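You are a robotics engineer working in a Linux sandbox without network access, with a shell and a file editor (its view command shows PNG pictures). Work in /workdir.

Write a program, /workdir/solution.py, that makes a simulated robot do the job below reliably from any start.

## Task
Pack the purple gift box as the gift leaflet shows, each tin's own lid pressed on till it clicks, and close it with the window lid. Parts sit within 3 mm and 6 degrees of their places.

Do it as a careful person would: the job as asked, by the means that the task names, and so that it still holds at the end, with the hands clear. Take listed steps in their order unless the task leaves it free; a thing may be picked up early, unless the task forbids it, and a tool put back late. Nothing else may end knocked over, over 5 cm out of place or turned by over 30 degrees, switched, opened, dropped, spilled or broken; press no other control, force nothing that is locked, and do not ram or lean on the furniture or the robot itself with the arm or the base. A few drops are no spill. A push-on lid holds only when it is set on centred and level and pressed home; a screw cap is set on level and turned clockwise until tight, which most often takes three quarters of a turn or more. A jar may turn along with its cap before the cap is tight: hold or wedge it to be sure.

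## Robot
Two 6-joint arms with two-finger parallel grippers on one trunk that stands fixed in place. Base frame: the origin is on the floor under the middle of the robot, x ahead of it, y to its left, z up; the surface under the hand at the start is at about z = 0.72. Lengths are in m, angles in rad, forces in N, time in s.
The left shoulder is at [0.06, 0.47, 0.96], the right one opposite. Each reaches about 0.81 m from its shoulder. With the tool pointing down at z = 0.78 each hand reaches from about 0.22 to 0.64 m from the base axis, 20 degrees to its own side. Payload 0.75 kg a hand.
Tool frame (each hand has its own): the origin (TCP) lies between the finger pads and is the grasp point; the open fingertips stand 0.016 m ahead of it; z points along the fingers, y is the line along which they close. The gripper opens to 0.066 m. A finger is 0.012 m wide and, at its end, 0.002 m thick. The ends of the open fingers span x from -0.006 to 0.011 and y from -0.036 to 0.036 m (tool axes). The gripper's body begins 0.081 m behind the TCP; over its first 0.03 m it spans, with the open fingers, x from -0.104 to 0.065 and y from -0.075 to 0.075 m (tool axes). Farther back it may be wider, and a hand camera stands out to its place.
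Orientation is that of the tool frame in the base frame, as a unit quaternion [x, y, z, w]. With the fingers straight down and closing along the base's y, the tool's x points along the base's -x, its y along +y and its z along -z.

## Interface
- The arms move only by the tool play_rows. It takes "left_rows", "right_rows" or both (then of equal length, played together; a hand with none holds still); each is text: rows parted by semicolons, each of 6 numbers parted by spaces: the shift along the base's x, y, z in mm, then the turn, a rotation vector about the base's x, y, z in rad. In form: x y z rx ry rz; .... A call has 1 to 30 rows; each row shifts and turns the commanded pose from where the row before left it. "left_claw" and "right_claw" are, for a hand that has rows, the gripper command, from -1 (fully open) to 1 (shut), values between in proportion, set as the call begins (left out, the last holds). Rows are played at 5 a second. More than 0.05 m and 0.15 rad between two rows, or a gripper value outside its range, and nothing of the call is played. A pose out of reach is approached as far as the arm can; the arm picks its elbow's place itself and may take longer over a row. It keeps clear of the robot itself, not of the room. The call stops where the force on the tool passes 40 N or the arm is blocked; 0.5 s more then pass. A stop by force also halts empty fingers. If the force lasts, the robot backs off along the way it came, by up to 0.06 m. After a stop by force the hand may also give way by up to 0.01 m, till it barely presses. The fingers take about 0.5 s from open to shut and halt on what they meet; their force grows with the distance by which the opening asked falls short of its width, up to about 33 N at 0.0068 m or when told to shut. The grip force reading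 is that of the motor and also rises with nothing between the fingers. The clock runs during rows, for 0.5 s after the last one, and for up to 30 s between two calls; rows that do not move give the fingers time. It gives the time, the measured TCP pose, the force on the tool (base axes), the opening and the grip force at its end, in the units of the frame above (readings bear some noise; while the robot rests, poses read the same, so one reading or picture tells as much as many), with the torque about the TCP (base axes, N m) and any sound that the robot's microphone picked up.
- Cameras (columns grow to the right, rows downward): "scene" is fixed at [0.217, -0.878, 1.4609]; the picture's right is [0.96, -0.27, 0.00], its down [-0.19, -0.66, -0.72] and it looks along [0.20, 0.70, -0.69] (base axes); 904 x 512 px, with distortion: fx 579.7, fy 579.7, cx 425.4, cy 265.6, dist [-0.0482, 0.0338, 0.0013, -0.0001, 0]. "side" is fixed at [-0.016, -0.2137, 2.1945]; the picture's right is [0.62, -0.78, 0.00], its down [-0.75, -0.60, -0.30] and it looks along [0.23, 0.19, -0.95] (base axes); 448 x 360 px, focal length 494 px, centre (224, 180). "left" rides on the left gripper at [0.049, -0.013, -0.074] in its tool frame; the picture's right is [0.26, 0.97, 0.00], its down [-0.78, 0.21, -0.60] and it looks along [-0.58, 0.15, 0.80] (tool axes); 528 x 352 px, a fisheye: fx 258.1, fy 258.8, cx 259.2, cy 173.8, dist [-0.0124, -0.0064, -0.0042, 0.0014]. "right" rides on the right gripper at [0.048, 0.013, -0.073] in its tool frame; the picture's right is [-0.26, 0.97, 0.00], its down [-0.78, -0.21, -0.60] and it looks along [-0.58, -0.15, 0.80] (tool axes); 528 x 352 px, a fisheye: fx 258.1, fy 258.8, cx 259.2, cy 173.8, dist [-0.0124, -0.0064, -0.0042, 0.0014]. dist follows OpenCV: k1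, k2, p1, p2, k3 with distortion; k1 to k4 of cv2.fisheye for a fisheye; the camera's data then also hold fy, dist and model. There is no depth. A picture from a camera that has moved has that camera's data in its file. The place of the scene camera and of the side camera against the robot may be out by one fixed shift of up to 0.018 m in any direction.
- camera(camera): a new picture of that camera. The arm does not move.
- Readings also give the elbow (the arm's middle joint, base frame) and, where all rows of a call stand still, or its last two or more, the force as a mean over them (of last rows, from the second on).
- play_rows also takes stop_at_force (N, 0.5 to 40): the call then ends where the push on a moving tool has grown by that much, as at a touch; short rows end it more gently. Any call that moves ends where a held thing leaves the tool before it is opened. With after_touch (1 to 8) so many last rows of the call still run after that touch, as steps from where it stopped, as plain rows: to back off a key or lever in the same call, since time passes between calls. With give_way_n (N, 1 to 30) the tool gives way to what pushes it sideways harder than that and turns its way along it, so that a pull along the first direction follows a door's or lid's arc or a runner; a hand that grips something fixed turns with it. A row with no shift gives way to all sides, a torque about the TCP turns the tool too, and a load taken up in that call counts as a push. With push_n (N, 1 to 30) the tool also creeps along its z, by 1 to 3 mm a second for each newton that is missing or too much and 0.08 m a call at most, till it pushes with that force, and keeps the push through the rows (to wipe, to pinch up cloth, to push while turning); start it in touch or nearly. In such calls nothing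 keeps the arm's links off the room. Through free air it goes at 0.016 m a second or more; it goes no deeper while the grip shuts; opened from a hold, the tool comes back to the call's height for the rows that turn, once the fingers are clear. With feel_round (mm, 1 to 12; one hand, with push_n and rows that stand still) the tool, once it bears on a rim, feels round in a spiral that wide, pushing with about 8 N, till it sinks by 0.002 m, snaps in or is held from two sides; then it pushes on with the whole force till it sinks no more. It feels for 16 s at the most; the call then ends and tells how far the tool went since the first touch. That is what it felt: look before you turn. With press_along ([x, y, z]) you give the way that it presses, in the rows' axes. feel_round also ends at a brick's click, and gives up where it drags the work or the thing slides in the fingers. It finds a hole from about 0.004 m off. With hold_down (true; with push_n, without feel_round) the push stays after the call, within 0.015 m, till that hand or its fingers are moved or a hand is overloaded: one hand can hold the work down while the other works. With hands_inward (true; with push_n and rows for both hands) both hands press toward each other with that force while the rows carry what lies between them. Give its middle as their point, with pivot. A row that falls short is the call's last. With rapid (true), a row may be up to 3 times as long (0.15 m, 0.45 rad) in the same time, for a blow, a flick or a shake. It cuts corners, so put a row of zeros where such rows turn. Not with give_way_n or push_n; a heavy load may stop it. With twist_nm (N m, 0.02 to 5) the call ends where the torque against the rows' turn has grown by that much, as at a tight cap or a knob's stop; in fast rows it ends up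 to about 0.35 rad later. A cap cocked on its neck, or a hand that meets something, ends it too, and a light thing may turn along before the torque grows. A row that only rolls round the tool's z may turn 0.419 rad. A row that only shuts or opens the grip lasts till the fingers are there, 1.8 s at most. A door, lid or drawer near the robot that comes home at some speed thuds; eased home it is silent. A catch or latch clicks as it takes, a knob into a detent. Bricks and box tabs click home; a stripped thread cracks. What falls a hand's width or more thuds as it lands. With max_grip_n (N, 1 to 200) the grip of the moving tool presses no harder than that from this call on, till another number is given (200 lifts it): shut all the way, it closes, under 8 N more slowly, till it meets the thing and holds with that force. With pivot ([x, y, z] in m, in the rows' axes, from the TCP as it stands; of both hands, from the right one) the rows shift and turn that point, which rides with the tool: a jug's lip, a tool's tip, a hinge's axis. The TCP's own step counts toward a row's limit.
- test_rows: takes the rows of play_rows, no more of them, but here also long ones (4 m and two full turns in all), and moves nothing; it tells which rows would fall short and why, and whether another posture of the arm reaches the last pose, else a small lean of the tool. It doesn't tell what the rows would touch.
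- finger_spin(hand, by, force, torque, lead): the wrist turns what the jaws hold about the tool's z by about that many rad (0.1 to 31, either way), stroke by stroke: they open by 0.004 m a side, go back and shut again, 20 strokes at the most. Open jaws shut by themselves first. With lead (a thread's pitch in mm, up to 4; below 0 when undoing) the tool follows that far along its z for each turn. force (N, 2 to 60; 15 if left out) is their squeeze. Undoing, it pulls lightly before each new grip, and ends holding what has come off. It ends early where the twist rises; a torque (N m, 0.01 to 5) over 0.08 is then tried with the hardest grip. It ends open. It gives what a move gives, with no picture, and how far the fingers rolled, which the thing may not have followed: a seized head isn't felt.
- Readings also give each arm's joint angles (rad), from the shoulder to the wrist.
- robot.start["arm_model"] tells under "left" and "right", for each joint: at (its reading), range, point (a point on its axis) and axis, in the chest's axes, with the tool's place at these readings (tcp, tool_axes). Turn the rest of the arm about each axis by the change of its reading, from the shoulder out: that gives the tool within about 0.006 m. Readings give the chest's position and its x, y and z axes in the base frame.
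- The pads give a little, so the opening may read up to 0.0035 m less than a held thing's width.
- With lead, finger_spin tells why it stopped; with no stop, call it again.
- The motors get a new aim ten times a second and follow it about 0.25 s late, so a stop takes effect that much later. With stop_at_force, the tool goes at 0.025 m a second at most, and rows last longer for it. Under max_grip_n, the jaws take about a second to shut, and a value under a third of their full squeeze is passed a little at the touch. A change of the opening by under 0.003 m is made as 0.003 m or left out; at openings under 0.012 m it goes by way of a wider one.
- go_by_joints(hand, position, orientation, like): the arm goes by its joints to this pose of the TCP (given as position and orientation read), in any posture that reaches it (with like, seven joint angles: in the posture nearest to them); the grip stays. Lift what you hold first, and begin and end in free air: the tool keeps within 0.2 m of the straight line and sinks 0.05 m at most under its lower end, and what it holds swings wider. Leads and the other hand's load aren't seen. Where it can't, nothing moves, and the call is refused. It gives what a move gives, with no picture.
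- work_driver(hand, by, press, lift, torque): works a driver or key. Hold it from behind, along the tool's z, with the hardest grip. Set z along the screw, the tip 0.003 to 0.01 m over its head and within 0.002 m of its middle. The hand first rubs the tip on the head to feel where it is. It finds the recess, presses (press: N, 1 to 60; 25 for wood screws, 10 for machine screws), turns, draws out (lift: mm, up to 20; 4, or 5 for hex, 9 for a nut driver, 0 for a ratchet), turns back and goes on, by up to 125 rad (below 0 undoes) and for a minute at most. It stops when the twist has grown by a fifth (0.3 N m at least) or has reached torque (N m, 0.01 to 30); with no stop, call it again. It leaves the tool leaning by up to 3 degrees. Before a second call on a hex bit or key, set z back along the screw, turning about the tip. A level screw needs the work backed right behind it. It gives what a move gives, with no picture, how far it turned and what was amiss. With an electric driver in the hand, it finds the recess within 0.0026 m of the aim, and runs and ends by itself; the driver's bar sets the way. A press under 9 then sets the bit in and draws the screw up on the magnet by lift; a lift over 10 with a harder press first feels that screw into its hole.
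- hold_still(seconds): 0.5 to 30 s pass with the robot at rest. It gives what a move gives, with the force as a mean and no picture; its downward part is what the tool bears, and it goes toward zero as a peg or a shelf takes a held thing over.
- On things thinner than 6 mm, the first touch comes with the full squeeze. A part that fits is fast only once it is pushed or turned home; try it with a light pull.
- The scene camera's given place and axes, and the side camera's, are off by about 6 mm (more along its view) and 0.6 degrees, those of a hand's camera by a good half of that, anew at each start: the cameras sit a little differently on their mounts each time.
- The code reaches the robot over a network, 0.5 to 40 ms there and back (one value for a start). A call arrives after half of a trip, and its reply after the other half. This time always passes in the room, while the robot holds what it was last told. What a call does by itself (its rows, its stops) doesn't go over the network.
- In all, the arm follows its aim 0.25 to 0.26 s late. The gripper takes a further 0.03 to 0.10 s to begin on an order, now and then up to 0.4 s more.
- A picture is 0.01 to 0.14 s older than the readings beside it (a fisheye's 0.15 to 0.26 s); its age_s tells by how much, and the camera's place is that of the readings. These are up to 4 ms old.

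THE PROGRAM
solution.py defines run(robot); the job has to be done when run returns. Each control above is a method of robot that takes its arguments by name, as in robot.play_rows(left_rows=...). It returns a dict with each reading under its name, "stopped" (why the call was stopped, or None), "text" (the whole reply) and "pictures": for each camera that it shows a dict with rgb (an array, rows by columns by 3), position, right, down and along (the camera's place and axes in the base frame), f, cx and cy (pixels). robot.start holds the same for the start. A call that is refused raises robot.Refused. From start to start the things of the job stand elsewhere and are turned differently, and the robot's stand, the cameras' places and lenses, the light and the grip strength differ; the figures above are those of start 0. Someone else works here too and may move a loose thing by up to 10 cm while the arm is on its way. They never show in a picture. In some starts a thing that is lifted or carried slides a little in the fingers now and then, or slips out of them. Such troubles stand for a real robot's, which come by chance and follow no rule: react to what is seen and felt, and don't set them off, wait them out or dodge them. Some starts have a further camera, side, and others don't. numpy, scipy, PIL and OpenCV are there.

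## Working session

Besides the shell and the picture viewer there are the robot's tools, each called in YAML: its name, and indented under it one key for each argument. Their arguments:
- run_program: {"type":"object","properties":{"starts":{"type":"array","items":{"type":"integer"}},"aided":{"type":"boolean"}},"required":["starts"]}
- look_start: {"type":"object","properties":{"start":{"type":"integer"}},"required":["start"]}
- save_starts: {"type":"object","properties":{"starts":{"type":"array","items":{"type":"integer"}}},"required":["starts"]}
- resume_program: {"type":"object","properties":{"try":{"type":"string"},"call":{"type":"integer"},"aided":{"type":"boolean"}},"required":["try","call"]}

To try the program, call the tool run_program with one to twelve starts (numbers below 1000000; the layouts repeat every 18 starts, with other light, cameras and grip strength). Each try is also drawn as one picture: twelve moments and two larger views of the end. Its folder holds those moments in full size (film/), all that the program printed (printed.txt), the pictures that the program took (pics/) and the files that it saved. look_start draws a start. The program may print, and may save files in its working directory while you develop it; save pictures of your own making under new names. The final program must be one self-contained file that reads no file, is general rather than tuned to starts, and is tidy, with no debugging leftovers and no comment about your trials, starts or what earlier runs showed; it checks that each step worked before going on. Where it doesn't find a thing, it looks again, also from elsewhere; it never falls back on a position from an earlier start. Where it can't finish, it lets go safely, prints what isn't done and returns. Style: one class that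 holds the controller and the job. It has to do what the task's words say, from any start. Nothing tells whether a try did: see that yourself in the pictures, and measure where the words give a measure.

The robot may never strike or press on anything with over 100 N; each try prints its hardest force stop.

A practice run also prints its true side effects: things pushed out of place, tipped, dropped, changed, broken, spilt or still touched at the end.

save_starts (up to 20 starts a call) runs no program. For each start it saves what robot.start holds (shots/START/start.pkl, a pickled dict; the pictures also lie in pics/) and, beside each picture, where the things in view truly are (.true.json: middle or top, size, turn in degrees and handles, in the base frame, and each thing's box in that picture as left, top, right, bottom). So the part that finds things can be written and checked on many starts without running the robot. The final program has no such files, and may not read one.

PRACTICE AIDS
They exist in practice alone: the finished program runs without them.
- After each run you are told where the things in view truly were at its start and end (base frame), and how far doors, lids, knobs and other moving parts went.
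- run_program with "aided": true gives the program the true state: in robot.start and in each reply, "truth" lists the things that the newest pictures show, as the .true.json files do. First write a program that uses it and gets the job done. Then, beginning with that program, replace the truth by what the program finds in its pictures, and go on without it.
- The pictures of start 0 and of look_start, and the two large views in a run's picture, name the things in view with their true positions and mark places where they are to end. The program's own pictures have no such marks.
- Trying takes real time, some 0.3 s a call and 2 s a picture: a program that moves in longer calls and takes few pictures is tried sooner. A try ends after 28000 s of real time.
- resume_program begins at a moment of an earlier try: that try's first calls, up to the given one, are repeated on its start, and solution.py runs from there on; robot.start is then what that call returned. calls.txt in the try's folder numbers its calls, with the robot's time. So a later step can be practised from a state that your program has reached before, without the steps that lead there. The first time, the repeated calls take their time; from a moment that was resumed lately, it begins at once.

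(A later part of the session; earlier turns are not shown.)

```bash
cd /workdir && cat src/c_box.py src/d_survey.py
```

```text
    # ---------------------------------------------------------------- cameras and calibration

    def look(self, camera):
        """A new picture, with the camera's true pose as far as it is known."""
        view = dict(self.robot.camera(camera=camera)["pictures"][camera], camera=camera)
        axes = np.column_stack([view["right"], view["down"], view["along"]])
        view["pose"] = frame(Rotation.from_matrix(axes).as_matrix(), view["position"])
        if camera in HANDS:
            view["joints"] = self.joints(camera)
            view["opening"] = self.reading[camera + "_opening"]
            view["mount"] = inverse(self.forward(camera, view["joints"])[0]) @ view["pose"]
            view["tool"], view["pose"] = self.camera_pose(view)
        self.prepare(view)
        return view

    def camera_pose(self, view):
        errors = self.errors[view["camera"]]
        tool = self.forward(view["camera"], view["joints"] + errors[:6])[0]
        return tool, tool @ view["mount"] @ frame(turn(errors[9:]), errors[6:9])

    def prepare(self, view):
        """Takes the camera's colour cast out, by the table's green, and marks what the fingers leave free."""
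        rgb = cv2.GaussianBlur(view["rgb"].astype(np.float32), (0, 0), 0.6)
        if view["camera"] not in self.balance:
            seen = sample(rgb, pixels(view, plane(flat(0.5, 0, TABLE), 0.15, 0.55, 0.005))).reshape(-1, 3)
            seen = seen[seen.min(1) > 35]
            order = np.argsort(seen[:, 1] / seen[:, 0])
            green = np.median(seen[order[len(order) * 72 // 100:len(order) * 95 // 100]], axis=0)
            self.balance[view["camera"]] = (TABLE_COLOUR * green[1] / green).astype(np.float32)
        view["smooth"] = rgb = rgb * self.balance[view["camera"]]
        view["layers"] = np.dstack([rgb[..., 1], rgb[..., 1] - rgb[..., 2]])
        r, g, b = cv2.split(cv2.GaussianBlur(rgb, (0, 0), 0.7) + 4)
        cream = (g > 100) & (r > 0.93 * g) & (r < 1.22 * g) & (b > 0.66 * g)
        purple = (r > 1.2 * g) & (b > 1.15 * g) & (b > 0.7 * r)
        view["masks"] = np.float32(np.dstack([cream, purple, materials(rgb)[..., :2].sum(2)]))
        view["edges"] = np.dstack([edge_directions(cv2.GaussianBlur(rgb, (0, 0), 0.6), 14), np.ones_like(g)])
        view["free"] = np.ones(g.shape, np.uint8)
        if view["camera"] in HANDS:
            rows, columns = np.indices(g.shape)
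            view["free"][(np.hypot(rows - view["cy"], columns - view["cx"]) > 255) | (rows > 320)] = 0
            for side in (1, -1):
                corners = (FINGER + [0, view["opening"] / 2, 0]) * [1, side, 1]
                blank(view["free"], pixels(view, apply(view["tool"], polygon(corners))))

    @staticmethod
    def hidden(view, points, bodies):
        """Which points the round parts (shape, pose) hide from the camera."""
        rays = view["pose"][:3, 3] - points
        covered = np.zeros(len(points), bool)
        for shape, pose in bodies:
            middle = apply(pose, shape.height / 2 * UP)
            low, high = (np.maximum(middle[2] + side * shape.height / 2 - points[:, 2], 0) / rays[:, 2] for side in (-1, 1))
            nearest = ((middle - points) * rays)[:, :2].sum(1) / ((rays[:, :2] ** 2).sum(1) + 1e-9)
            gaps = (points + np.clip(nearest, low, high)[:, None] * rays - middle)[:, :2]
            covered |= np.linalg.norm(gaps, axis=1) < shape.radius + 0.0015
        return covered

    def search_box(self, view, centre, span, yaws):
        """Matches the pattern of the insert, its empty pockets, the wall and the ground; gives the best score and pose."""
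        spots = plane(np.eye(4), 0.153, 0.153, 0.003)
        grid = plane(flat(*centre[:2], INSERT), span + 0.153, span + 0.153, 0.003)
        seen = sample(view["masks"] * view["free"][..., None], pixels(view, grid))
        empty = [not any(part["pocket"] == i for part in self.packed()) for i in range(len(POCKETS))]
        best = (-1.0, None)
        for yaw in yaws:
            local = spots @ turn([0, 0, yaw])
            pockets = np.linalg.norm(local[..., None, :2] - POCKETS[:, :2], axis=-1) < POCKETS[:, 2]
            out = beyond(np.eye(4), CARD, local)
            regions = ((out < 0) & ~pockets.any(-1), np.abs(out - 0.0045) < 0.0045, np.abs(out - 0.0165) < 0.0045)
            card, wall, around = (region / region.sum() for region in regions)
            holes = pockets[..., empty].any(-1) / 3000
            pattern = np.dstack([card / 2 - holes - wall / 2, holes + wall - card - around, around / 2 - card])
            scores = cv2.matchTemplate(seen, np.float32(pattern), cv2.TM_CCORR)
            row, column = np.unravel_index(scores.argmax(), scores.shape)
            if scores[row, column] > best[0]:
                best = (scores[row, column], flat(*grid[row + len(spots) // 2, column + len(spots) // 2], yaw))
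        return best

    @staticmethod
    def edge_profiles(view, image, points, tangents, outward, reach):
        """Slopes of an image across the given model edges, every half pixel out to the reach."""
        uv = pixels(view, points)
        along = pixels(view, points + 1e-4 * tangents) - uv
        normals = np.c_[along[:, 1], -along[:, 0]] / np.linalg.norm(along, axis=1)[:, None]
        normals *= np.sign((normals * (pixels(view, points + 1e-4 * outward) - uv)).sum(1))[:, None]
        offsets = np.arange(-reach - 1, reach + 1.01, 0.5)
        values = sample(image, uv[:, None] + offsets[:, None] * normals[:, None])
        inside = sample(view["free"], uv[:, None] + offsets[::2, None] * normals[:, None]).all(1)
        return uv, normals, offsets[2:-2], values[:, 4:] - values[:, :-4], inside

    @staticmethod
    def peaks(offsets, slopes):
        k = slopes[:, 1:-1].argmax(1) + 1
        rows = np.arange(len(k))
        a, b, c = slopes[rows, k - 1], slopes[rows, k], slopes[rows, k + 1]
        return offsets[k] + 0.25 * np.clip((a - c) / np.minimum(a - 2 * b + c, -1e-6), -1, 1), b

    @staticmethod
    def align(view, pose, points, targets, normals, scale, prior, belief):
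        """Moves a pose till its points show on the edges found; gives it, the misses and their weight."""
        for _ in range(4):
            world = apply(pose, points)
            uv = pixels(view, world)
            misses = ((uv - targets) * normals).sum(1)
            pull = np.stack([((pixels(view, world + 1e-5 * e) - uv) * normals).sum(1) for e in np.eye(3)], 1) / 1e-5
            jacobian = np.c_[pull, np.cross(world - pose[:3, 3], pull)]
            weights = 1 / (1 + (misses / scale) ** 2) ** 2
            information = jacobian.T @ (jacobian * weights[:, None])
            step = np.linalg.solve(information + belief,
                                   belief @ difference(prior, pose) - jacobian.T @ (weights * misses))
            pose = nudged(pose, step)
        return pose, misses, information

    def fit_edges(self, view, model, guess, belief, reaches, bodies=()):
        """Draws a pose onto its model's edges; gives it, its information and how many edge points fit, of how many."""
        pose = guess
        for reach in reaches:
            points, rising, layers = model(apply(inverse(pose), view["pose"][:3, 3]))
            world, rising = apply(pose, points), rising @ pose[:3, :3].T
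            uv, normals, offsets, slopes, seen = self.edge_profiles(
                view, view["layers"], world, np.cross(pose[:3, 2], rising), rising, reach)
            shifts, strength = self.peaks(offsets, slopes[np.arange(len(layers)), :, layers])
            seen &= ~self.hidden(view, world + 0.002 * rising, bodies)
            good = seen & (strength > np.array([18, 9])[layers])
            if good.sum() < 20:
                return guess, np.zeros((6, 6)), 0, seen.sum()
            targets = uv + shifts[:, None] * normals
            pose, misses, information = self.align(
                view, pose, points[good], targets[good], normals[good], reach / 2, guess, belief)
        return pose, information, (np.abs(misses) < 0.8).sum(), seen.sum()

    @staticmethod
    def box_edges(eye):
        """The box's edges as seen from the eye: points, the way the layer rises across them, and which layer."""
        around = np.tile(ring(32), (len(POCKETS), 1))
        rims = np.repeat(POCKETS, 32, axis=0)
        rims = rims * [1, 1, 0] + around * rims[:, 2:]
        card, outward = rectangle(*CARD)
        wall, flange = rectangle(*WALL)[0], rectangle(*FLANGE)[0]
        slope = ((wall - eye) * outward).sum(1) / eye[2]
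        outline = np.where(slope[:, None] > 0.46, wall, flange)
        inside = slope > 0.05
        rims_seen = (np.abs(rims + (eye - rims) * WALL[2] / eye[2])[:, :2] < np.array(CARD[:2]) - 0.002).all(1)
        points = np.r_[rims[rims_seen], card[inside], outline[inside]]
        layers = np.arange(len(points)) >= len(points) - inside.sum()
        return points, np.r_[around[rims_seen], -outward[inside], outward[inside]], layers.astype(int)

    @staticmethod
    def cover_edges(eye):
        """The same for the window lid: its outline and the ribbon."""
        outline, outward = rectangle(*COVER[:2], count=30)
        beyond = ((eye - outline) * outward).sum(1)
        outline[beyond > 0, 2] = -COVER[2]
        along = np.r_[np.linspace(-0.107, -0.05, 12), np.linspace(0.05, 0.107, 12)]
        behind_bow = np.abs(along + (eye[0] - along) * 0.022 / eye[2]) < 0.046
        along = along[~behind_bow]
        ribbon = np.array([[x, side * RIBBON, 0] for side in (1, -1) for x in along]).reshape(-1, 3)
        points = np.r_[outline, ribbon]
        return points, np.r_[outward, -ribbon * [0, 1 / RIBBON, 0]], np.ones(len(points), int)

    def add_sighting(self, view, pose, information):
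        """Refines the arms' joint offsets, the cameras' mounts and the box's place with one more sighting."""
        arm = np.r_[np.c_[np.eye(3), -skew(pose[:3, 3] - view["tool"][:3, 3])], np.c_[np.zeros((3, 3)), np.eye(3)]]
        noise = np.linalg.inv(information + np.eye(6)) * 0.6 ** 2
        noise += arm @ np.diag(np.r_[[0.0003] * 3, [0.0015] * 3] ** 2) @ arm.T
        sighting = dict(camera=view["camera"], joints=view["joints"], mount=view["mount"], place=len(self.places) - 1,
                        seen=inverse(view["pose"]) @ pose, whiten=np.linalg.inv(np.linalg.cholesky(noise)))
        if self.places:
            miss, jacobian = self.sighting_miss(sighting)
            surprise = miss @ np.linalg.solve(np.eye(6) + jacobian @ self.covariance @ jacobian.T, miss)
            self.note("surprise %.0f" % surprise)
        if not self.places or surprise > 80 or np.linalg.norm(pose[:2, 3] - self.places[-1][:2]) > 0.05:
            sighting["place"] += 1
            self.places.append(np.array([*pose[:2, 3], yaw_of(pose)]))
        self.sightings.append(sighting)
        self.adjust()

    def sighting_miss(self, sighting):
        """How a sighting disagrees with the present estimates, and how that changes with them."""
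        hand = sighting["camera"]
        camera = self.camera_pose(sighting)[1]
        pose = camera @ sighting["seen"]
        x, y, yaw = self.places[sighting["place"]]
        jacobian = np.zeros((6, 24 + 3 * len(self.places)))
        first = 12 * HANDS.index(hand)
        jacobian[:, first:first + 6] = self.forward(hand, sighting["joints"] + self.errors[hand][:6], pose[:3, 3])[1]
        jacobian[:3, first + 6:first + 9] = jacobian[3:, first + 9:first + 12] = camera[:3, :3]
        jacobian[:3, first + 9:first + 12] = -skew(pose[:3, 3] - camera[:3, 3]) @ camera[:3, :3]
        jacobian[[0, 1, 5], 24 + 3 * sighting["place"] + np.arange(3)] = -1
        return sighting["whiten"] @ difference(pose, flat(x, y, INSERT, yaw)), sighting["whiten"] @ jacobian

    def adjust(self):
        spread = np.array([0.02, 0.007, 0.007, 0.05, 0.01, 0.04, 0.003, 0.003, 0.006, 0.006, 0.006, 0.006])
        stiffness = np.r_[np.tile(spread ** -2, 2), np.ones(3 * len(self.places))]
        for _ in range(3):
            information = np.diag(stiffness)
            gradient = stiffness * np.r_[self.errors["left"], self.errors["right"], np.zeros(len(stiffness) - 24)]
            for sighting in self.sightings:
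                miss, jacobian = self.sighting_miss(sighting)
                weight = 1 / max(1.0, np.linalg.norm(miss) / 4)
                information += weight * jacobian.T @ jacobian
                gradient += weight * jacobian.T @ miss
            self.covariance = np.linalg.inv(information)
            step = -self.covariance @ gradient
            for index, hand in enumerate(HANDS):
                self.errors[hand] = self.errors[hand] + step[12 * index:12 * index + 12]
            self.places = list(np.array(self.places) + step[24:].reshape(-1, 3))
        x, y, yaw = self.places[-1]
        self.move_box(flat(x, y, INSERT, yaw))

    def move_box(self, pose):
        self.box = flat(*pose[:2, 3], INSERT, yaw_of(pose))
        for part in self.packed():
            part["pose"] = self.box @ part["seat"]

    def packed(self):
        return [part for part in self.parts if part["seat"] is not None]

    def bodies(self):
        return [(part["shape"], part["pose"]) for part in self.parts if part["pose"] is not None]

    def in_hand(self, view):
        part = self.load and self.load["part"]
        return [(part["shape"], view["tool"] @ self.load["held"])] if part else []

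    def viewpoint(self, hand, target, distance, swing=0.0, leans=(-0.25, -0.1, 0.05, 0.2, 0.35)):
        """A pose from which the hand's camera sees the target clear of the fingers, at the first lean in reach."""
        for lean in leans:
            axes = attitude(self.bearing(hand, target) + swing, lean)
            tcp = target - distance * axes @ [-0.25, 0, 0.97] - axes @ [0.049, 0, -0.074]
            tcp[2] = max(tcp[2], CRUISE)
            if self.slack(hand, frame(axes, tcp)) > 0.01:
                break
        return self.drawn_in(hand, frame(axes, tcp))

    def sight_box(self, hand):
        """Looks for the box from where the hand is, near its last place and then further off; True if it is seen."""
        view = self.look(hand)
        for span, spread in ((0.045, 0.2), (0.15, 1.2)):
            score, guess = self.search_box(view, self.box[:3, 3], span, yaw_of(self.box) + np.arange(-spread, spread, 0.05))
            carried = [(part["shape"], guess @ part["seat"]) for part in self.packed()] + self.in_hand(view)
            pose, information, fitting, seen = self.fit_edges(
                view, self.box_edges, guess, firmness([0.02] * 3 + [0.05] * 3), (9, 7, 5, 3, 2, 2), carried)
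            self.note("sight", hand, span, "%.2f" % score, fitting, seen, difference(pose, self.box) * 1000)
            if fitting > max(110, 0.55 * seen):
                if self.ground is None:
                    self.add_sighting(view, pose, information)
                else:
                    self.move_box(pose)
                return True
        return False

    def find_box(self, hand):
        """Looks for the box all over the table: from the fixed camera, then from the hand."""
        for spot in (None, (0.45, 0.0), (0.35, 0.0), (0.58, 0.0), (0.45, 0.2), (0.45, -0.2)):
            if spot is not None:
                self.travel(hand, self.viewpoint(hand, np.array([*spot, TABLE]), 0.33))
            view = self.look("scene" if spot is None else hand)
            yaws = np.arange(-1.2, 1.2, 0.08) + yaw_of(self.box) if self.packed() else np.arange(0, 2 * np.pi, 0.08)
            score, pose = self.search_box(view, [0.48, 0.0], 0.3, yaws)
            self.note("find", "%.2f" % score, pose[:2, 3] * 1000, np.degrees(yaw_of(pose)))
            if score > 0.4:
                self.move_box(pose)
                self.travel(hand, self.viewpoint(hand, self.box[:3, 3], 0.27, leans=(0.1, 0.25)))
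                if self.sight_box(hand):
                    return
        raise RuntimeError("the gift box is not to be seen")

    def revisit_box(self, hand):
        """Measures the box's place anew from above."""
        self.use(hand)
        self.travel(hand, self.viewpoint(hand, self.box[:3, 3], 0.25, leans=(-0.1, 0.1, 0.25)))
        if not self.sight_box(hand):
            self.find_box(hand)

    def refit_box(self, view):
        """Measures the box in a close picture; gives its pose as this camera has it, or None if it has moved."""
        belief = firmness([0.005, 0.005, 0.001, 0.004, 0.004, 0.02])
        pose, _, fitting, seen = self.fit_edges(view, self.box_edges, self.box, belief, (7, 5, 3, 2, 2),
                                                self.bodies() + self.in_hand(view))
        self.note("  box", fitting, seen, difference(pose, self.box) * 1000)
        if fitting < max(20, (0.28 if self.holds_cover() else 0.42) * seen):
            return None
        self.move_box(pose)
        return pose

    def calibrate(self, hand):
        """Looks at the box from several sides to learn where the hand and its camera truly are."""
        for distance, swing, lean in ((0.22, -1.3, -0.15), (0.2, -2.6, -0.5), (0.25, -1.5, 0.1), (0.2, -0.3, 0.4),
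                                      (0.19, 0.2, -0.2), (0.22, 1.3, 0.0), (0.25, 2.6, -0.2), (0.2, 2.3, -0.55),
                                      (0.19, 0.7, 0.25)):
            goal = self.viewpoint(hand, self.box[:3, 3], distance, swing, [lean])
            if self.slack(hand, goal) > 0:
                self.travel(hand, goal)
                self.sight_box(hand)
    # ---------------------------------------------------------------- finding what is on the table

    def scan(self, hand):
        """Overlapping pictures of the hand's half of the table."""
        side, views = np.sign(self.links[hand]["shoulder"][1]), []
        stops = [(0.62, 0.1), (0.52, -0.1), (0.42, -0.25), (0.3, -0.3)]
        shift, self.scans = (0, 0.06, -0.05)[self.scans // 2 % 3], self.scans + 1
        for y in np.array([0.1, 0.28, 0.46]) + shift:
            for x, lean in stops:
                self.travel(hand, self.drawn_in(hand, frame(attitude(0, lean), [x, side * y, TABLE + 0.3])))
                views.append(self.look(hand))
            stops.reverse()
        return views

    def look_about(self, spot):
        """Pictures of a place's surroundings from four sides."""
        hand = self.nearest_hand(spot)
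        self.use(hand)
        self.grip(hand, OPEN, rows=1)
        views = []
        for offset, swing in zip(ring(4), (0.0, 1.0, 0.0, -1.0)):
            self.travel(hand, self.viewpoint(hand, np.r_[spot[:2], TABLE] + 0.05 * offset, 0.35, swing))
            views.append(self.look(hand))
        return views

    @staticmethod
    def fuse(views, grid, measure, margin=0.0):
        """The mean of what a measure finds in the pictures when they are drawn onto a grid."""
        total = None
        for view in views:
            rays = np.float32(view["pose"][:3, 3] - grid)
            steep = np.clip(5 * rays[..., 2] / np.linalg.norm(rays, axis=-1) - 3, 0, 1)
            left, top, width, height = cv2.boundingRect(np.uint8(steep > 0))
            window = np.s_[top:top + max(height, 2), left:left + max(width, 2)]
            uv = pixels(view, grid[window])
            weight = steep[window] * cv2.erode(sample(view["free"], uv), disc(margin))
            values = np.dstack([measure(sample(view["smooth"], uv)), np.ones_like(weight)])
            if total is None:
                total = np.zeros(grid.shape[:2] + values.shape[2:], np.float32)
            total[window] += values * weight[..., None]
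        return total[..., :-1] / np.maximum(total[..., -1:], 0.5)

    def map_ground(self, views):
        """Maps how far each place is inside the mats, inside the table's edge and inside other furnishings."""
        grid = plane(flat(*MAP[:2], TABLE + MAT / 2), *MAP[2:])
        green, cork = cv2.split(np.uint8(self.fuse(views, grid, materials)[..., :2] > 0.35))
        table, mats = np.zeros_like(green), np.zeros_like(green)
        green = cv2.morphologyEx(green, cv2.MORPH_OPEN, disc(0.012))
        cv2.fillConvexPoly(table, cv2.convexHull(cv2.findNonZero(green)), 1)
        cork = cv2.morphologyEx(cork * cv2.erode(table, disc(0.004)), cv2.MORPH_OPEN, disc(0.004))
        for outline in cv2.findContours(cv2.morphologyEx(cork, cv2.MORPH_CLOSE, disc(0.012)),
                                        cv2.RETR_EXTERNAL, cv2.CHAIN_APPROX_SIMPLE)[0]:
            if cv2.contourArea(outline) * MAP[4] ** 2 > 0.035:
                cv2.fillConvexPoly(mats, np.int32(np.round(cv2.boxPoints(cv2.minAreaRect(outline)))), 1)
        apart = (beyond(self.box, FLANGE, grid) > 0.015) & (beyond(self.cover, COVER, grid) > 0.025)
        other = cv2.morphologyEx(np.uint8((table > 0) & (green + mats == 0) & apart), cv2.MORPH_OPEN, disc(0.045))
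        other = cv2.morphologyEx(cv2.dilate(other, disc(0.004)), cv2.MORPH_CLOSE, disc(0.03))
        self.ground = np.dstack([signed_distance(mask) for mask in (mats, table, other)]).astype(np.float32)
        depth = np.cumsum(other, axis=1) * MAP[4]
        self.scenery = np.c_[grid[::15, ::15, :2].reshape(-1, 2), np.full(depth[::15, ::15].size, 0.025),
                             TABLE + 0.02 + 2 * depth[::15, ::15].ravel()][other[::15, ::15].ravel() > 0]

    def ground_at(self, points):
        """The map's three distances at the given places."""
        cells = (np.asarray(points)[..., :2] - MAP[:2] + MAP[2:4]) / MAP[4]
        return sample(self.ground, cells[None])[0] if cells.ndim < 3 else sample(self.ground, cells)

    def footing(self, shape, points):
        """How high a part's foot is if it stands at these places: on the table, on a mat, across its edge or in the box."""
        off_mat = -self.ground_at(points)[..., 0]
        height = np.where(off_mat < shape.radius, MAT * shape.radius / (shape.radius + np.maximum(off_mat, 0)), 0)
        return np.where(beyond(self.box, WALL, points) < 0, INSERT + FLOOR / 2, TABLE + height)

    def likeness(self, views, shape, area):
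        """Over an area of the map: the tops' places, how much each is like this shape's, and its colour."""
        grid = plane(flat(*area[:2], 0), *area[2:4], MAP[4])
        grid[..., 2] = cv2.GaussianBlur(self.footing(shape, grid), (0, 0), 2) + shape.height
        spots = plane(np.eye(4), 0.032, 0.032, MAP[4])
        radii, angles = np.linalg.norm(spots, axis=2), 2 * np.arctan2(spots[..., 1], spots[..., 0])
        rim, top = np.exp(-((radii - shape.edges[0][1]) / 0.0014) ** 2), 1.0 * (radii < 0.75 * shape.edges[0][1])
        rim, top = rim / rim.sum(), top / top.sum()

        def measure(image):
            field = edge_directions(image, 25)
            round_edge = sum(cv2.filter2D(field[..., i], -1, rim * wave(angles)) for i, wave in enumerate((np.cos, np.sin)))
            inside = cv2.filter2D(np.dstack([materials(image)[..., :2].sum(2), image]), -1, top)
            return np.dstack([round_edge - 0.4 * inside[..., 0], inside[..., 1:]])

        fused = self.fuse(views, grid, measure, shape.radius)
        ground = self.ground_at(grid)
        scores = fused[..., 0] * (ground[..., 1] > 0) * (ground[..., 2] < 0)
        return grid, scores, fused[..., [1, 3]] / (fused[..., [2]] + 1)

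    def locate(self, views, area=MAP):
        """Gives the parts whose place isn't known the likeliest places that no other part has."""
        missing, maps, offers = [part for part in self.parts if part["pose"] is None], {}, []
        for part in missing:
            shape = part["shape"]
            if shape.height not in maps:
                maps[shape.height] = self.likeness(views, shape, area)
            grid, scores, colours = maps[shape.height]
            scores = scores - 4 * np.abs(colours - np.clip(colours, *part["colour"].T)).sum(2)
            peaks = (scores > 0.3) & (scores == cv2.dilate(scores, disc(0.008)))
            offers += [(score, part, top) for score, top in zip(scores[peaks], grid[peaks])]
        for score, part, top in sorted(offers, key=lambda offer: -offer[0]):
            gaps = [np.linalg.norm(pose[:2, 3] - top[:2]) - shape.radius for shape, pose in self.bodies()]
            if part["pose"] is None and min(gaps, default=1) > 0.6 * part["shape"].radius:
                foot, tilt, _ = min(self.stances(part["shape"], top), key=lambda way: way[2])
                part["pose"] = frame(turn(tilt), [*(top - part["shape"].height * turn(tilt)[:, 2])[:2], foot])
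                self.note("located", part["name"], top * 1000, "%.2f" % score)

    def sort_metals(self, views):
        """Tells gold, black and silver apart: by the tins' necks and by the lids' tops."""
        for shape, radius, height, facing in ((TIN, 0.027, 0.032, 0.3), (LID, 0.017, 0.012, -1.0)):
            group, found = [part for part in self.parts if part["shape"] is shape], []
            for part in group:
                points, colours = apply(part["pose"], ring(24) * radius + height * UP), []
                for view in views:
                    rays = view["pose"][:3, 3] - points
                    rays /= np.linalg.norm(rays, axis=1)[:, None]
                    uv = pixels(view, points)
                    seen = (sample(view["free"], uv) > 0) & ((rays * ring(24)).sum(1) > facing) & (rays[:, 2] > 0.6)
                    colours += list(sample(view["smooth"], uv)[seen])
                found.append((np.median(colours, axis=0) + 8, part["pose"]))
            found.sort(key=lambda entry: entry[0][2] / entry[0][1])
            found[1:] = sorted(found[1:], key=lambda entry: entry[0][1])
            self.note("metals", [entry[0] for entry in found])
            for part, (_, pose) in zip(group, found):
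                part["pose"] = pose

    def search_cover(self, views, area=MAP):
        """Finds the window lid by its ribbon and its outline."""
        step = 0.004
        grid = plane(flat(*area[:2], TABLE + MAT + COVER[2]), area[2] + 0.05, area[3] + 0.05, step)
        seen = np.ascontiguousarray(self.fuse(views, grid, materials)[..., 2:])
        spots = plane(np.eye(4), 0.144, 0.144, step)
        best = (0.7, self.cover)
        for yaw in np.arange(0, np.pi, 0.05):
            local = np.abs(spots @ turn([0, 0, yaw]))
            outside = beyond(np.eye(4), COVER, local)
            ribbon, outline = (local[..., 1] < RIBBON) & (outside < 0), np.abs(outside + 0.002) < 0.004
            flanks = (np.abs(local[..., 1] - 0.025) < 0.01) & (outside < 0)
            pattern = np.dstack([outline / outline.sum(), ribbon / ribbon.sum() - flanks / flanks.sum()])
            scores = cv2.matchTemplate(seen, np.float32(pattern), cv2.TM_CCORR)
            row, column = np.unravel_index(scores.argmax(), scores.shape)
            if scores[row, column] > best[0]:
                best = (scores[row, column], flat(*grid[row + len(spots) // 2, column + len(spots) // 2], yaw))
        self.note("cover", "%.2f" % best[0])
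        self.cover = best[1]
```

```bash
cd /workdir && cat src/e_parts.py src/f_plan.py
```

```text
    # ---------------------------------------------------------------- measuring the round parts

    @staticmethod
    def visible_edges(view, shape, pose, count=60):
        """Points of a part's edge circles that the camera can see, and their outward directions."""
        eye = apply(inverse(pose), view["pose"][:3, 3])
        around, mouth = ring(count), shape.edges[0][1]
        points, outward = [], []
        for height, radius, side in shape.edges:
            inset = 0 if side else shape.inset * np.clip(1.5 * around @ eye / np.hypot(*eye[:2]) + 0.5, 0, 1)[:, None]
            circle = around * (radius - inset) + height * UP
            at_top = circle + (eye - circle) * (shape.height - height) / (eye[2] - height)
            seen = side * (np.hypot(*at_top.T[:2]) - mouth) >= abs(side) * 0.002
            if side > 0:
                seen &= around @ eye > radius + 0.004
            points.append(circle[seen])
            outward.append(around[seen])
        return np.concatenate(points), np.concatenate(outward)

    def outline(self, view, shape, pose):
        """A part's visible edge points in the base frame, and the way each runs in the picture (as a doubled angle)."""
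        points, outward = self.visible_edges(view, shape, pose)
        world = apply(pose, points)
        along = pixels(view, world + 1e-4 * np.cross(UP, outward) @ pose[:3, :3].T) - pixels(view, world)
        angles = 2 * np.arctan2(along[:, 0], -along[:, 1])
        return world, np.c_[np.cos(angles), np.sin(angles)]

    def match_part(self, view, shape, poses, costs, reach):
        """Slides each pose's edges over the picture, up to reach pixels; gives the best score and pose."""
        layers = np.pad(view["edges"] * view["free"][..., None], ((100, 100), (100, 100), (0, 0)))
        size = 2 * reach + 1
        best = (-1.0, poses[0])
        for pose, cost in zip(poses, costs):
            world, ways = self.outline(view, shape, pose)
            corners = np.round(pixels(view, world)).astype(int) + 100 - reach
            corners = np.clip(corners, 0, np.array(layers.shape[1::-1]) - size)
            windows = np.array([layers[v:v + size, u:u + size] for u, v in corners])
            total = np.tensordot(ways[:, 0], windows[..., 0], 1) + np.tensordot(ways[:, 1], windows[..., 1], 1)
            scores = total / np.maximum(windows[..., 2].sum(0), 0.5 * len(world)) - cost
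            row, column = np.unravel_index(scores.argmax(), scores.shape)
            if scores[row, column] > best[0]:
                best = (scores[row, column], self.shifted(view, pose, shape.height, [column - reach, row - reach]))
        return best

    @staticmethod
    def shifted(view, pose, height, shift):
        """The pose moved level so that its point at the given height shows shifted by so many pixels."""
        spots = apply(pose, height * UP) + np.array([[0, 0, 0], [1e-4, 0, 0], [0, 1e-4, 0]])
        uv = pixels(view, spots)
        step = np.linalg.solve((uv[1:] - uv[0]).T / 1e-4, shift)
        return nudged(pose, np.r_[step, np.zeros(4)])

    def fit_part(self, view, shape, pose, prior, belief):
        """Draws a part's pose onto its edges; gives it and the share of its visible edges that fit."""
        for reach in (2.5, 2, 1.5):
            points, outward = self.visible_edges(view, shape, pose)
            outward = outward @ pose[:3, :3].T
            uv, normals, offsets, slopes, free = self.edge_profiles(
                view, view["smooth"], apply(pose, points), np.cross(pose[:3, 2], outward), outward, reach)
            shifts, strength = self.peaks(offsets, np.linalg.norm(slopes, axis=2))
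            good = free & (strength > 9) & (np.abs(shifts) < reach - 0.3)
            if good.sum() < 12:
                return pose, 0.0
            targets = uv + shifts[:, None] * normals
            pose, misses, _ = self.align(view, pose, points[good], targets[good], normals[good], 1.2, prior, belief)
        return pose, (np.abs(misses) < 0.8).sum() / max(free.sum(), 30)

    def stances(self, shape, spot):
        """The ways in which a part may stand at a spot: height of its foot, its tilt, and how unlikely that is."""
        tilts = list(ring(8) * 0.17) + list(ring(12) * 0.32)
        if beyond(self.box, WALL, spot) < 0:
            level = [(INSERT + FLOOR + shape.rise, np.zeros(3), 0.0), (INSERT + shape.rise * 1.4, np.zeros(3), 0.03)]
            return level + [(INSERT + FLOOR / 2 + shape.rise * 1.3, tilt, 0.03) for tilt in tilts]
        off_mat, east, north = -self.ground_at(spot + 0.004 * np.array([[0, 0, 0], [1, 0, 0], [0, 1, 0]]))[:, 0]
        ways = [(TABLE + MAT, np.zeros(3), np.clip(20 * (off_mat - 0.003), 0, 0.2)),
                (TABLE, np.zeros(3), np.clip(20 * (shape.radius - 0.004 - off_mat), 0, 0.2))]
        if -0.006 < off_mat < shape.radius + 0.004:
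            downhill = np.arctan2(north - off_mat, east - off_mat)
            for out in np.clip(off_mat + np.array([-0.004, 0, 0.004]), 0, shape.radius):
                angle = np.arcsin(MAT / (shape.radius + out))
                ways += [(TABLE + shape.radius * np.sin(angle), angle * turn([0, 0, downhill + swing])[:, 1],
                          0.06 * abs(swing)) for swing in (0, -0.4, 0.4, -0.8, 0.8)]
        return ways

    def measure_part(self, view, shape, spot, reach):
        """The pose of a part that stands, level or tilted, near the spot; and how well it fits."""
        ways = self.stances(shape, spot)
        poses = [frame(turn(tilt), [*spot[:2], foot]) for foot, tilt, _ in ways]
        distance = np.linalg.norm(view["pose"][:3, 3] - apply(poses[0], shape.height * UP))
        score, pose = self.match_part(view, shape, poses, [way[2] for way in ways], int(reach / distance * view["f"]))
        lean = 0.05 if tilt_of(pose) > 0.01 else 0.004
        belief = firmness([0.01, 0.01, 0.0007, lean, lean, 0.001], lever=shape.height * pose[:3, 2])
        return self.fit_part(view, shape, pose, pose, belief)[0], score

    def measure_held(self, view, shape, held, doubt):
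        """A held part's pose in the tool's frame; it has slipped only if that fits better by the doubt."""
        tool = view["tool"]
        pinch = np.array([0, 0, TIP - 0.005])
        poses, costs = [], []
        for drop in (0.0, 0.003, 0.006, -0.003):
            for swing in (0.0, -0.08, 0.08, -0.17, 0.17, -0.3, 0.3):
                slipped = frame(turn([0, swing, 0]), pinch + drop * UP) @ frame(np.eye(3), -pinch)
                poses.append(tool @ slipped @ held)
                costs.append(doubt * ((swing != 0) + 0.5 * (drop != 0)) + 0.2 * abs(swing) + 10 * abs(drop))
        score, pose = self.match_part(view, shape, poses, costs, 9)
        swing = 0.012 if np.allclose(pose[:3, :3], poses[0][:3, :3]) else 0.03
        belief = firmness([0.003, 0.0007, 0.0007, 0.01, swing, 0.01], tool[:3, :3], apply(tool, pinch) - pose[:3, 3])
        return inverse(tool) @ self.fit_part(view, shape, pose, pose, belief)[0], score

    def measure_seated(self, sights, part, seat, rim):
        """From pictures, each with the box's pose in it: by how much another stance fits a part better than
        its seat does, and the likeliest pose (box frame)."""
        shape, angle = part["shape"], np.arcsin(0.45 * rim / part["shape"].radius)
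        shifts = plane(np.eye(4), 0.01, 0.01, 0.001).reshape(-1, 3)
        stances = [seat, lifted(seat, rim)] + [frame(turn(angle * axis), seat[:3, 3] + rim / 2 * UP) for axis in ring(12)]
        neighbours = [(other["shape"], other["seat"]) for other in self.packed() if other["pocket"] != part["pocket"]]
        totals, counts = np.zeros((2, len(stances), len(shifts)))
        for view, box in sights:
            view = dict(view, pose=inverse(box) @ view["pose"])
            layers = view["edges"] * view["free"][..., None]
            for index, stance in enumerate(stances):
                points, ways = self.outline(view, shape, stance)
                shown = ~self.hidden(view, points, neighbours) & ((points[:, 2] > seat[2, 3] + rim) | (shape is LID))
                found = sample(layers, pixels(view, points + shifts[:, None])) * shown[:, None]
                totals[index] += (found[..., :2] * ways).sum((1, 2))
                counts[index] += found[..., 2].sum(1)
        scores = totals / np.maximum(counts, 25 * len(sights))
        seated = scores[0, np.linalg.norm(shifts, axis=1) < 0.0024].max()
        index, shift = np.unravel_index(scores.argmax(), scores.shape)
        self.detail = (seated, index, shifts[shift][:2] * 1000, counts[0].max())
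        misfit = max(scores.max(), 0.36) - seated if counts[0].max() > 25 * len(sights) else 0.0
        return misfit, nudged(stances[index], np.r_[shifts[shift], 0, 0, 0])
    # ---------------------------------------------------------------- planning

    @staticmethod
    def hull(width):
        """Points on the outside of the fingers, and of the camera and the gripper's body (tool axes)."""
        finger = [[x * (0.006 + 0.15 * back), side * (width / 2 + y * (0.002 + 0.5 * back)), TIP - back]
                  for back in (0, 0.004, 0.008, 0.014, 0.022, 0.034, 0.05)
                  for x in (-1, 0, 1) for y in (0, 1) for side in (-1, 1)]
        body = [[x, y, -0.079] for x in np.linspace(-0.104, 0.066, 7) for y in np.linspace(-0.075, 0.075, 6)]
        camera = [[x, y, -0.066] for x in (0.035, 0.066) for y in (-0.03, 0, 0.03)]
        return np.array(finger), np.array(body + camera)

    def obstacles(self, but=(), walls=True, scenery=True):
        """What stands about, as upright cylinders: x, y, radius, top."""
        rows = [[*apply(part["pose"], part["shape"].height / 2 * UP)[:2], part["shape"].radius,
                 apply(part["pose"], part["shape"].height * UP)[2]]
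                for part in self.parts if part["pose"] is not None and not any(part is other for other in but)]
        corners = np.array([[-1, -1, 0], [1, -1, 0], [1, 1, 0], [-1, 1, 0]])
        if walls:
            rows += [[x, y, 0.002, z + WALL[2] + 0.0015] for x, y, z in apply(self.box, polygon(corners * WALL, 30))]
        if self.cover is not None and not self.holds_cover():
            rows += [[x, y, 0.01, z] for x, y, z in apply(self.cover, polygon(corners * (np.array(COVER) - 0.008), 10))]
            rows += [[x, y, 0.015, z + 0.022] for x, y, z in apply(self.cover, [[x, 0, 0] for x in (-0.03, 0, 0.03)])]
        return np.array(rows + (list(self.scenery) if scenery else [])).reshape(-1, 4)

    def hindrance(self, hand, tool, hull, obstacles):
        """How awkward a pose is, by reach and by what the hand comes near; above 1 it won't do."""
        slack = min(self.slack(hand, tool), self.slack(hand, lifted(tool, 0.03)))
        if slack < 0:
            return 9.0 - slack
        fingers, body = (apply(tool, points) for points in hull)
        cost = 0.6 * max(0, 1 - slack / 0.03) ** 2 + max(0, (STAND + 0.01 - body[:, 0].min()) / 0.03) ** 2
        distances = np.linalg.norm(obstacles[:, :2] - tool[:2, 3], axis=1) - obstacles[:, 2]
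        for points, room, span in ((fingers, 0.004, 0.09), (body, 0.015, 0.18)):
            near = obstacles[(distances < span) & (obstacles[:, 3] > points[:, 2].min() - room)]
            beside = np.linalg.norm(points[:, None, :2] - near[:, :2], axis=2) - near[:, 2]
            gap = np.maximum(beside, points[:, None, 2] - near[:, 3]).min(initial=room)
            cost += 0.8 * (1 - gap / room) ** 2
        return cost

    @staticmethod
    def gape(shape):
        return min(OPEN, 2 * shape.radius + 0.014)

    @staticmethod
    def grasp_pose(shape, pose, yaw, lean):
        """The tool's pose with its fingertips on a part."""
        axes = turn(np.cross(UP, pose[:3, 2])) @ attitude(yaw, lean)
        pinch = apply(pose, (shape.tips + 0.005 + 0.003 * abs(lean)) * UP)
        return frame(axes, pinch - (TIP - 0.005) * axes[:, 2])

    def stack(self, part):
        """A part together with the packed one that it goes into or onto."""
        return [part] + [other for other in self.packed() if other["pocket"] == part["pocket"] and other is not part]

    def seat_for(self, part):
        """Where a part belongs (box frame), and how far it sinks from the rim to get there."""
        for base in self.stack(part)[1:]:
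            return lifted(base["seat"], part["shape"].rise), base["shape"].height - part["shape"].rise
        return flat(*POCKETS[part["pocket"], :2], FLOOR), -FLOOR

    def best_grasp(self, hand, part, pose, lean, width):
        """The least awkward way to have the fingers on a part at this pose and lean: cost and yaw."""
        obstacles, hull, options = self.obstacles(self.stack(part)), self.hull(width), []
        for swing in np.arange(-13, 14) * 0.2:
            yaw = self.bearing(hand, pose[:3, 3]) + swing
            cost = self.hindrance(hand, self.grasp_pose(part["shape"], pose, yaw, lean), hull, obstacles)
            again = sum(abs(wrap(yaw - tried)) < 0.5 for tried in part["tried"])
            askew = abs(pose[:2, 2] @ [np.cos(yaw), np.sin(yaw)])
            options.append((cost + 0.04 * abs(swing) + 0.1 * again + askew, yaw))
        return min(options)

    def plan_move(self, hand, part, source, target, leans):
        """Cost, hand, yaw and lean of the best grasp that takes a part from one pose to another."""
        shape, options = part["shape"], [(9.0, hand, 0.0, 0.0)]
        for lean in leans:
            if self.distance(hand, [source[:3, 3], target[:3, 3]]).max() < 0.605 + 0.2 * abs(lean):
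                taking, yaw = self.best_grasp(hand, part, source, lean, self.gape(shape))
                leaving = self.best_grasp(hand, part, target, lean, 2 * shape.radius + 0.005)[0]
                options.append((max(taking, leaving) + 0.3 * min(taking, leaving) + 0.6 * abs(lean), hand, yaw, lean))
        return min(options)

    def strain(self, hand, points):
        """A rough cost of working at these places: nothing when near, 1 at the end of the arm's reach."""
        far = np.maximum(self.distance(hand, points) - 0.56, 0) / 0.1
        return np.minimum(far ** 2, 9) + (np.maximum(STAND + 0.09 - np.asarray(points)[..., 0], 0) / 0.04) ** 2

    def free_spots(self, part, hands):
        """Flat and empty places to put a part down, those that suit the hands best first."""
        shape = part["shape"]
        spots = plane(flat(*MAP[:2], TABLE), *MAP[2:4], 0.015).reshape(-1, 3)
        mat, table, other = self.ground_at(spots).T
        things = self.obstacles([part], scenery=False)
        room = np.linalg.norm(spots[:, None, :2] - things[:, :2], axis=2) - things[:, 2] - shape.radius
        room = (room - 0.5 * (things[:, 3] - TABLE)).min(1)
        good = (np.abs(mat) > shape.radius + 0.007) & (table > shape.radius + 0.012) & (other < -0.1) & (room > 0.006)
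        for pose in [self.box] + ([] if self.cover is None else [self.cover]):
            good &= beyond(pose, FLANGE, spots) > 0
        costs = sum(self.strain(hand, spots) for hand in hands) + 10 * np.maximum(0.03 - room, 0)
        costs += 0.5 * np.linalg.norm(spots - self.box[:3, 3], axis=1)
        chosen = []
        for spot in (spots + np.outer(mat > 0, MAT * UP))[good][np.argsort(costs[good])]:
            if len(chosen) < 3 and all(np.linalg.norm(spot - other) > 0.04 for other in chosen):
                chosen.append(spot)
        return [flat(*spot) for spot in chosen]

    def plan_part(self, part):
        """The next leg of a part's way into the box: hand, yaw, lean and, unless it goes straight there, a spot."""
        source, target = part["pose"], self.box @ self.seat_for(part)[0]
        options = [self.plan_move(hand, part, source, target, LEANS) + (None,) for hand in HANDS]
        if min(option[0] for option in options) > 0.7:
            first = min(HANDS, key=lambda hand: self.distance(hand, source[:3, 3]))
            for second in HANDS:
                for spot in self.free_spots(part, (first, second)) if self.strain(second, target[:3, 3]) < 2 else ():
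                    there = self.plan_move(first, part, source, spot, LEANS + FAR_LEANS)
                    onward = self.plan_move(second, part, spot, target, LEANS)[0]
                    options.append((0.4 + 0.5 * there[0] + onward,) + there[1:] + (spot,))
        best = min(options, key=lambda option: option[0])
        self.note("plan", part["name"], "%.2f" % best[0], best[1], "yaw %.2f lean %.2f" % best[2:4],
                  None if best[4] is None else best[4][:3, 3] * 1000, [round(option[0], 2) for option in options])
        if best[0] > 3:
            raise RuntimeError("the %s is out of reach" % part["name"])
        return best[1:]

    def plan_release(self, hand, part, held, target):
        """Cost and pose of the held part at the target, turned about its axis as suits the hand best."""
        obstacles, hull, options = self.obstacles(self.stack(part)), self.hull(2 * part["shape"].radius + 0.005), []
        for spin in np.arange(48) * np.pi / 24:
            pose = target @ flat(0, 0, 0, spin)
            tool = pose @ inverse(held)
            cost = self.hindrance(hand, tool, hull, obstacles)
            options.append((cost + 0.04 * abs(self.solve(hand, tool)[0][5]), pose))
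        return min(options, key=lambda option: option[0])

    @staticmethod
    def knot_grasp(flip, lean):
        """The tool's pose on the knot of the bow, in the window lid's frame."""
        axes = attitude(flip, lean)
        return frame(axes, 0.01 * UP - (TIP - 0.006) * axes[:, 2])

    def knot_cost(self, hand, cover, lean):
        """Cost and side of holding the window lid at a pose, leaning along its ribbon."""
        options = []
        for flip in (0, np.pi):
            tool = cover @ self.knot_grasp(flip, lean)
            slack = min(self.slack(hand, tool), self.slack(hand, lifted(tool, 0.04)))
            options.append((min(3, max(0, 1 - slack / 0.015) ** 2 * 0.6) + 3 * (slack < 0), flip))
        return min(options)

    def station_cost(self, box):
        """How hard the rest of the job is with the box at this pose; the step at hand counts most."""
        loose = [part for part in self.parts if part["seat"] is None and part["pose"] is not None]
        sides = [min(HANDS, key=lambda hand: self.distance(hand, part["pose"][:3, 3])) for part in loose]
        pockets = apply(box, POCKETS * [1, 1, 0])
        strains = {hand: self.strain(hand, pockets) for hand in HANDS}
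        cost = 0.0
        for part, side in zip(loose, sides):
            effort = min(strains[hand][part["pocket"]] + 0.8 * (hand != side) for hand in HANDS)
            cost += effort * (1.0 if side == sides[0] else 0.4)
        hand = min(HANDS, key=lambda hand: self.distance(hand, self.cover[:3, 3]))
        closed = box @ flat(0, 0, FLANGE[2] + COVER[2])
        closing = min(self.knot_cost(hand, closed, lean)[0] + 2.5 * lean for lean in KNOT_LEANS)
        return cost + closing * (0.5 if loose else 2.0)

    def way_is_free(self, goal):
        """Whether the box can slide to a pose, past the mats and the parts and short of the table's edge."""
        outline = np.r_[rectangle(*FLANGE[:2], count=8)[0], [[x * FLANGE[0], y * FLANGE[1], 0] for x in (-1, 1) for y in (-1, 1)]]
        things = self.obstacles(self.packed(), walls=False)
        step, margins = difference(goal, self.box), []
        for share in np.linspace(0, 1, 6):
            pose = nudged(self.box, step * share)
            mat, table, _ = self.ground_at(apply(pose, outline)).T
            gap = (beyond(pose, FLANGE, things[:, :3]) - things[:, 2]).min(initial=1)
            margins.append([-mat.max() - 0.007, table.min() + 0.012, gap - 0.012])
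        return (np.array(margins) >= np.minimum(margins[0], 0) - 0.0005).all()

    def plan_station(self):
        """A place to slide the box to, if that makes the rest of the job enough easier."""
        present = self.station_cost(self.box)
        if present < 1.0:
            return None
        options = []
        for x in np.arange(-0.2, 0.061, 0.01):
            for y in np.arange(-0.1, 0.101, 0.01):
                for yaw in (0, -0.12, 0.12, -0.25, 0.25, -0.4, 0.4):
                    goal = nudged(self.box, np.array([x, y, 0, 0, 0, yaw]))
                    if self.ground_at(apply(goal, rectangle(*WALL[:2], count=2)[0]))[:, 0].max() < 0 and self.way_is_free(goal):
                        options.append((self.station_cost(goal) + 0.9 + 3 * np.hypot(x, y) + abs(yaw), len(options), goal))
        cost, _, goal = min(options, default=(present, 0, None))
        self.note("station %.2f -> %.2f of %d" % (present, cost, len(options)))
        return goal if cost < present else None

    def plan_pinch(self, goal):
        """The hand and its pose, in the box's frame, for pinching the wall and sliding the box to the goal."""
        obstacles, hull, options = self.obstacles(walls=False), self.hull(0.018), []
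        ahead = self.obstacles(self.packed(), walls=False)
        for point, outward in zip(*rectangle(0.1053, 0.0803, 0.003, 15)):
            if abs(point[0]) > 0.092 and abs(point[1]) > 0.068:
                continue
            for side in (np.pi / 2, -np.pi / 2):
                for lean in (0, 0.2, 0.4):
                    axes = attitude(np.arctan2(outward[1], outward[0]) + side, lean)
                    pinch = frame(axes, point + 0.007 * np.sin(lean) * UP - TIP * axes[:, 2])
                    lever = np.abs(np.cross(apply(self.box, point) - self.box[:3, 3], goal[:3, 3] - self.box[:3, 3])[2])
                    for hand in HANDS:
                        cost = max(self.hindrance(hand, self.box @ pinch, hull, obstacles),
                                   self.hindrance(hand, goal @ pinch, hull, ahead))
                        options.append((cost + lean + 20 * lever + 0.1 * (hand != self.working), len(options), hand, pinch))
        cost, _, hand, pinch = min(options)
        self.note("pinch %.2f" % cost, hand, pinch[:3, 3] * 1000, difference(goal, self.box) * 1000)
        if cost > 2:
            raise RuntimeError("the box can't be taken hold of")
        return hand, pinch
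```

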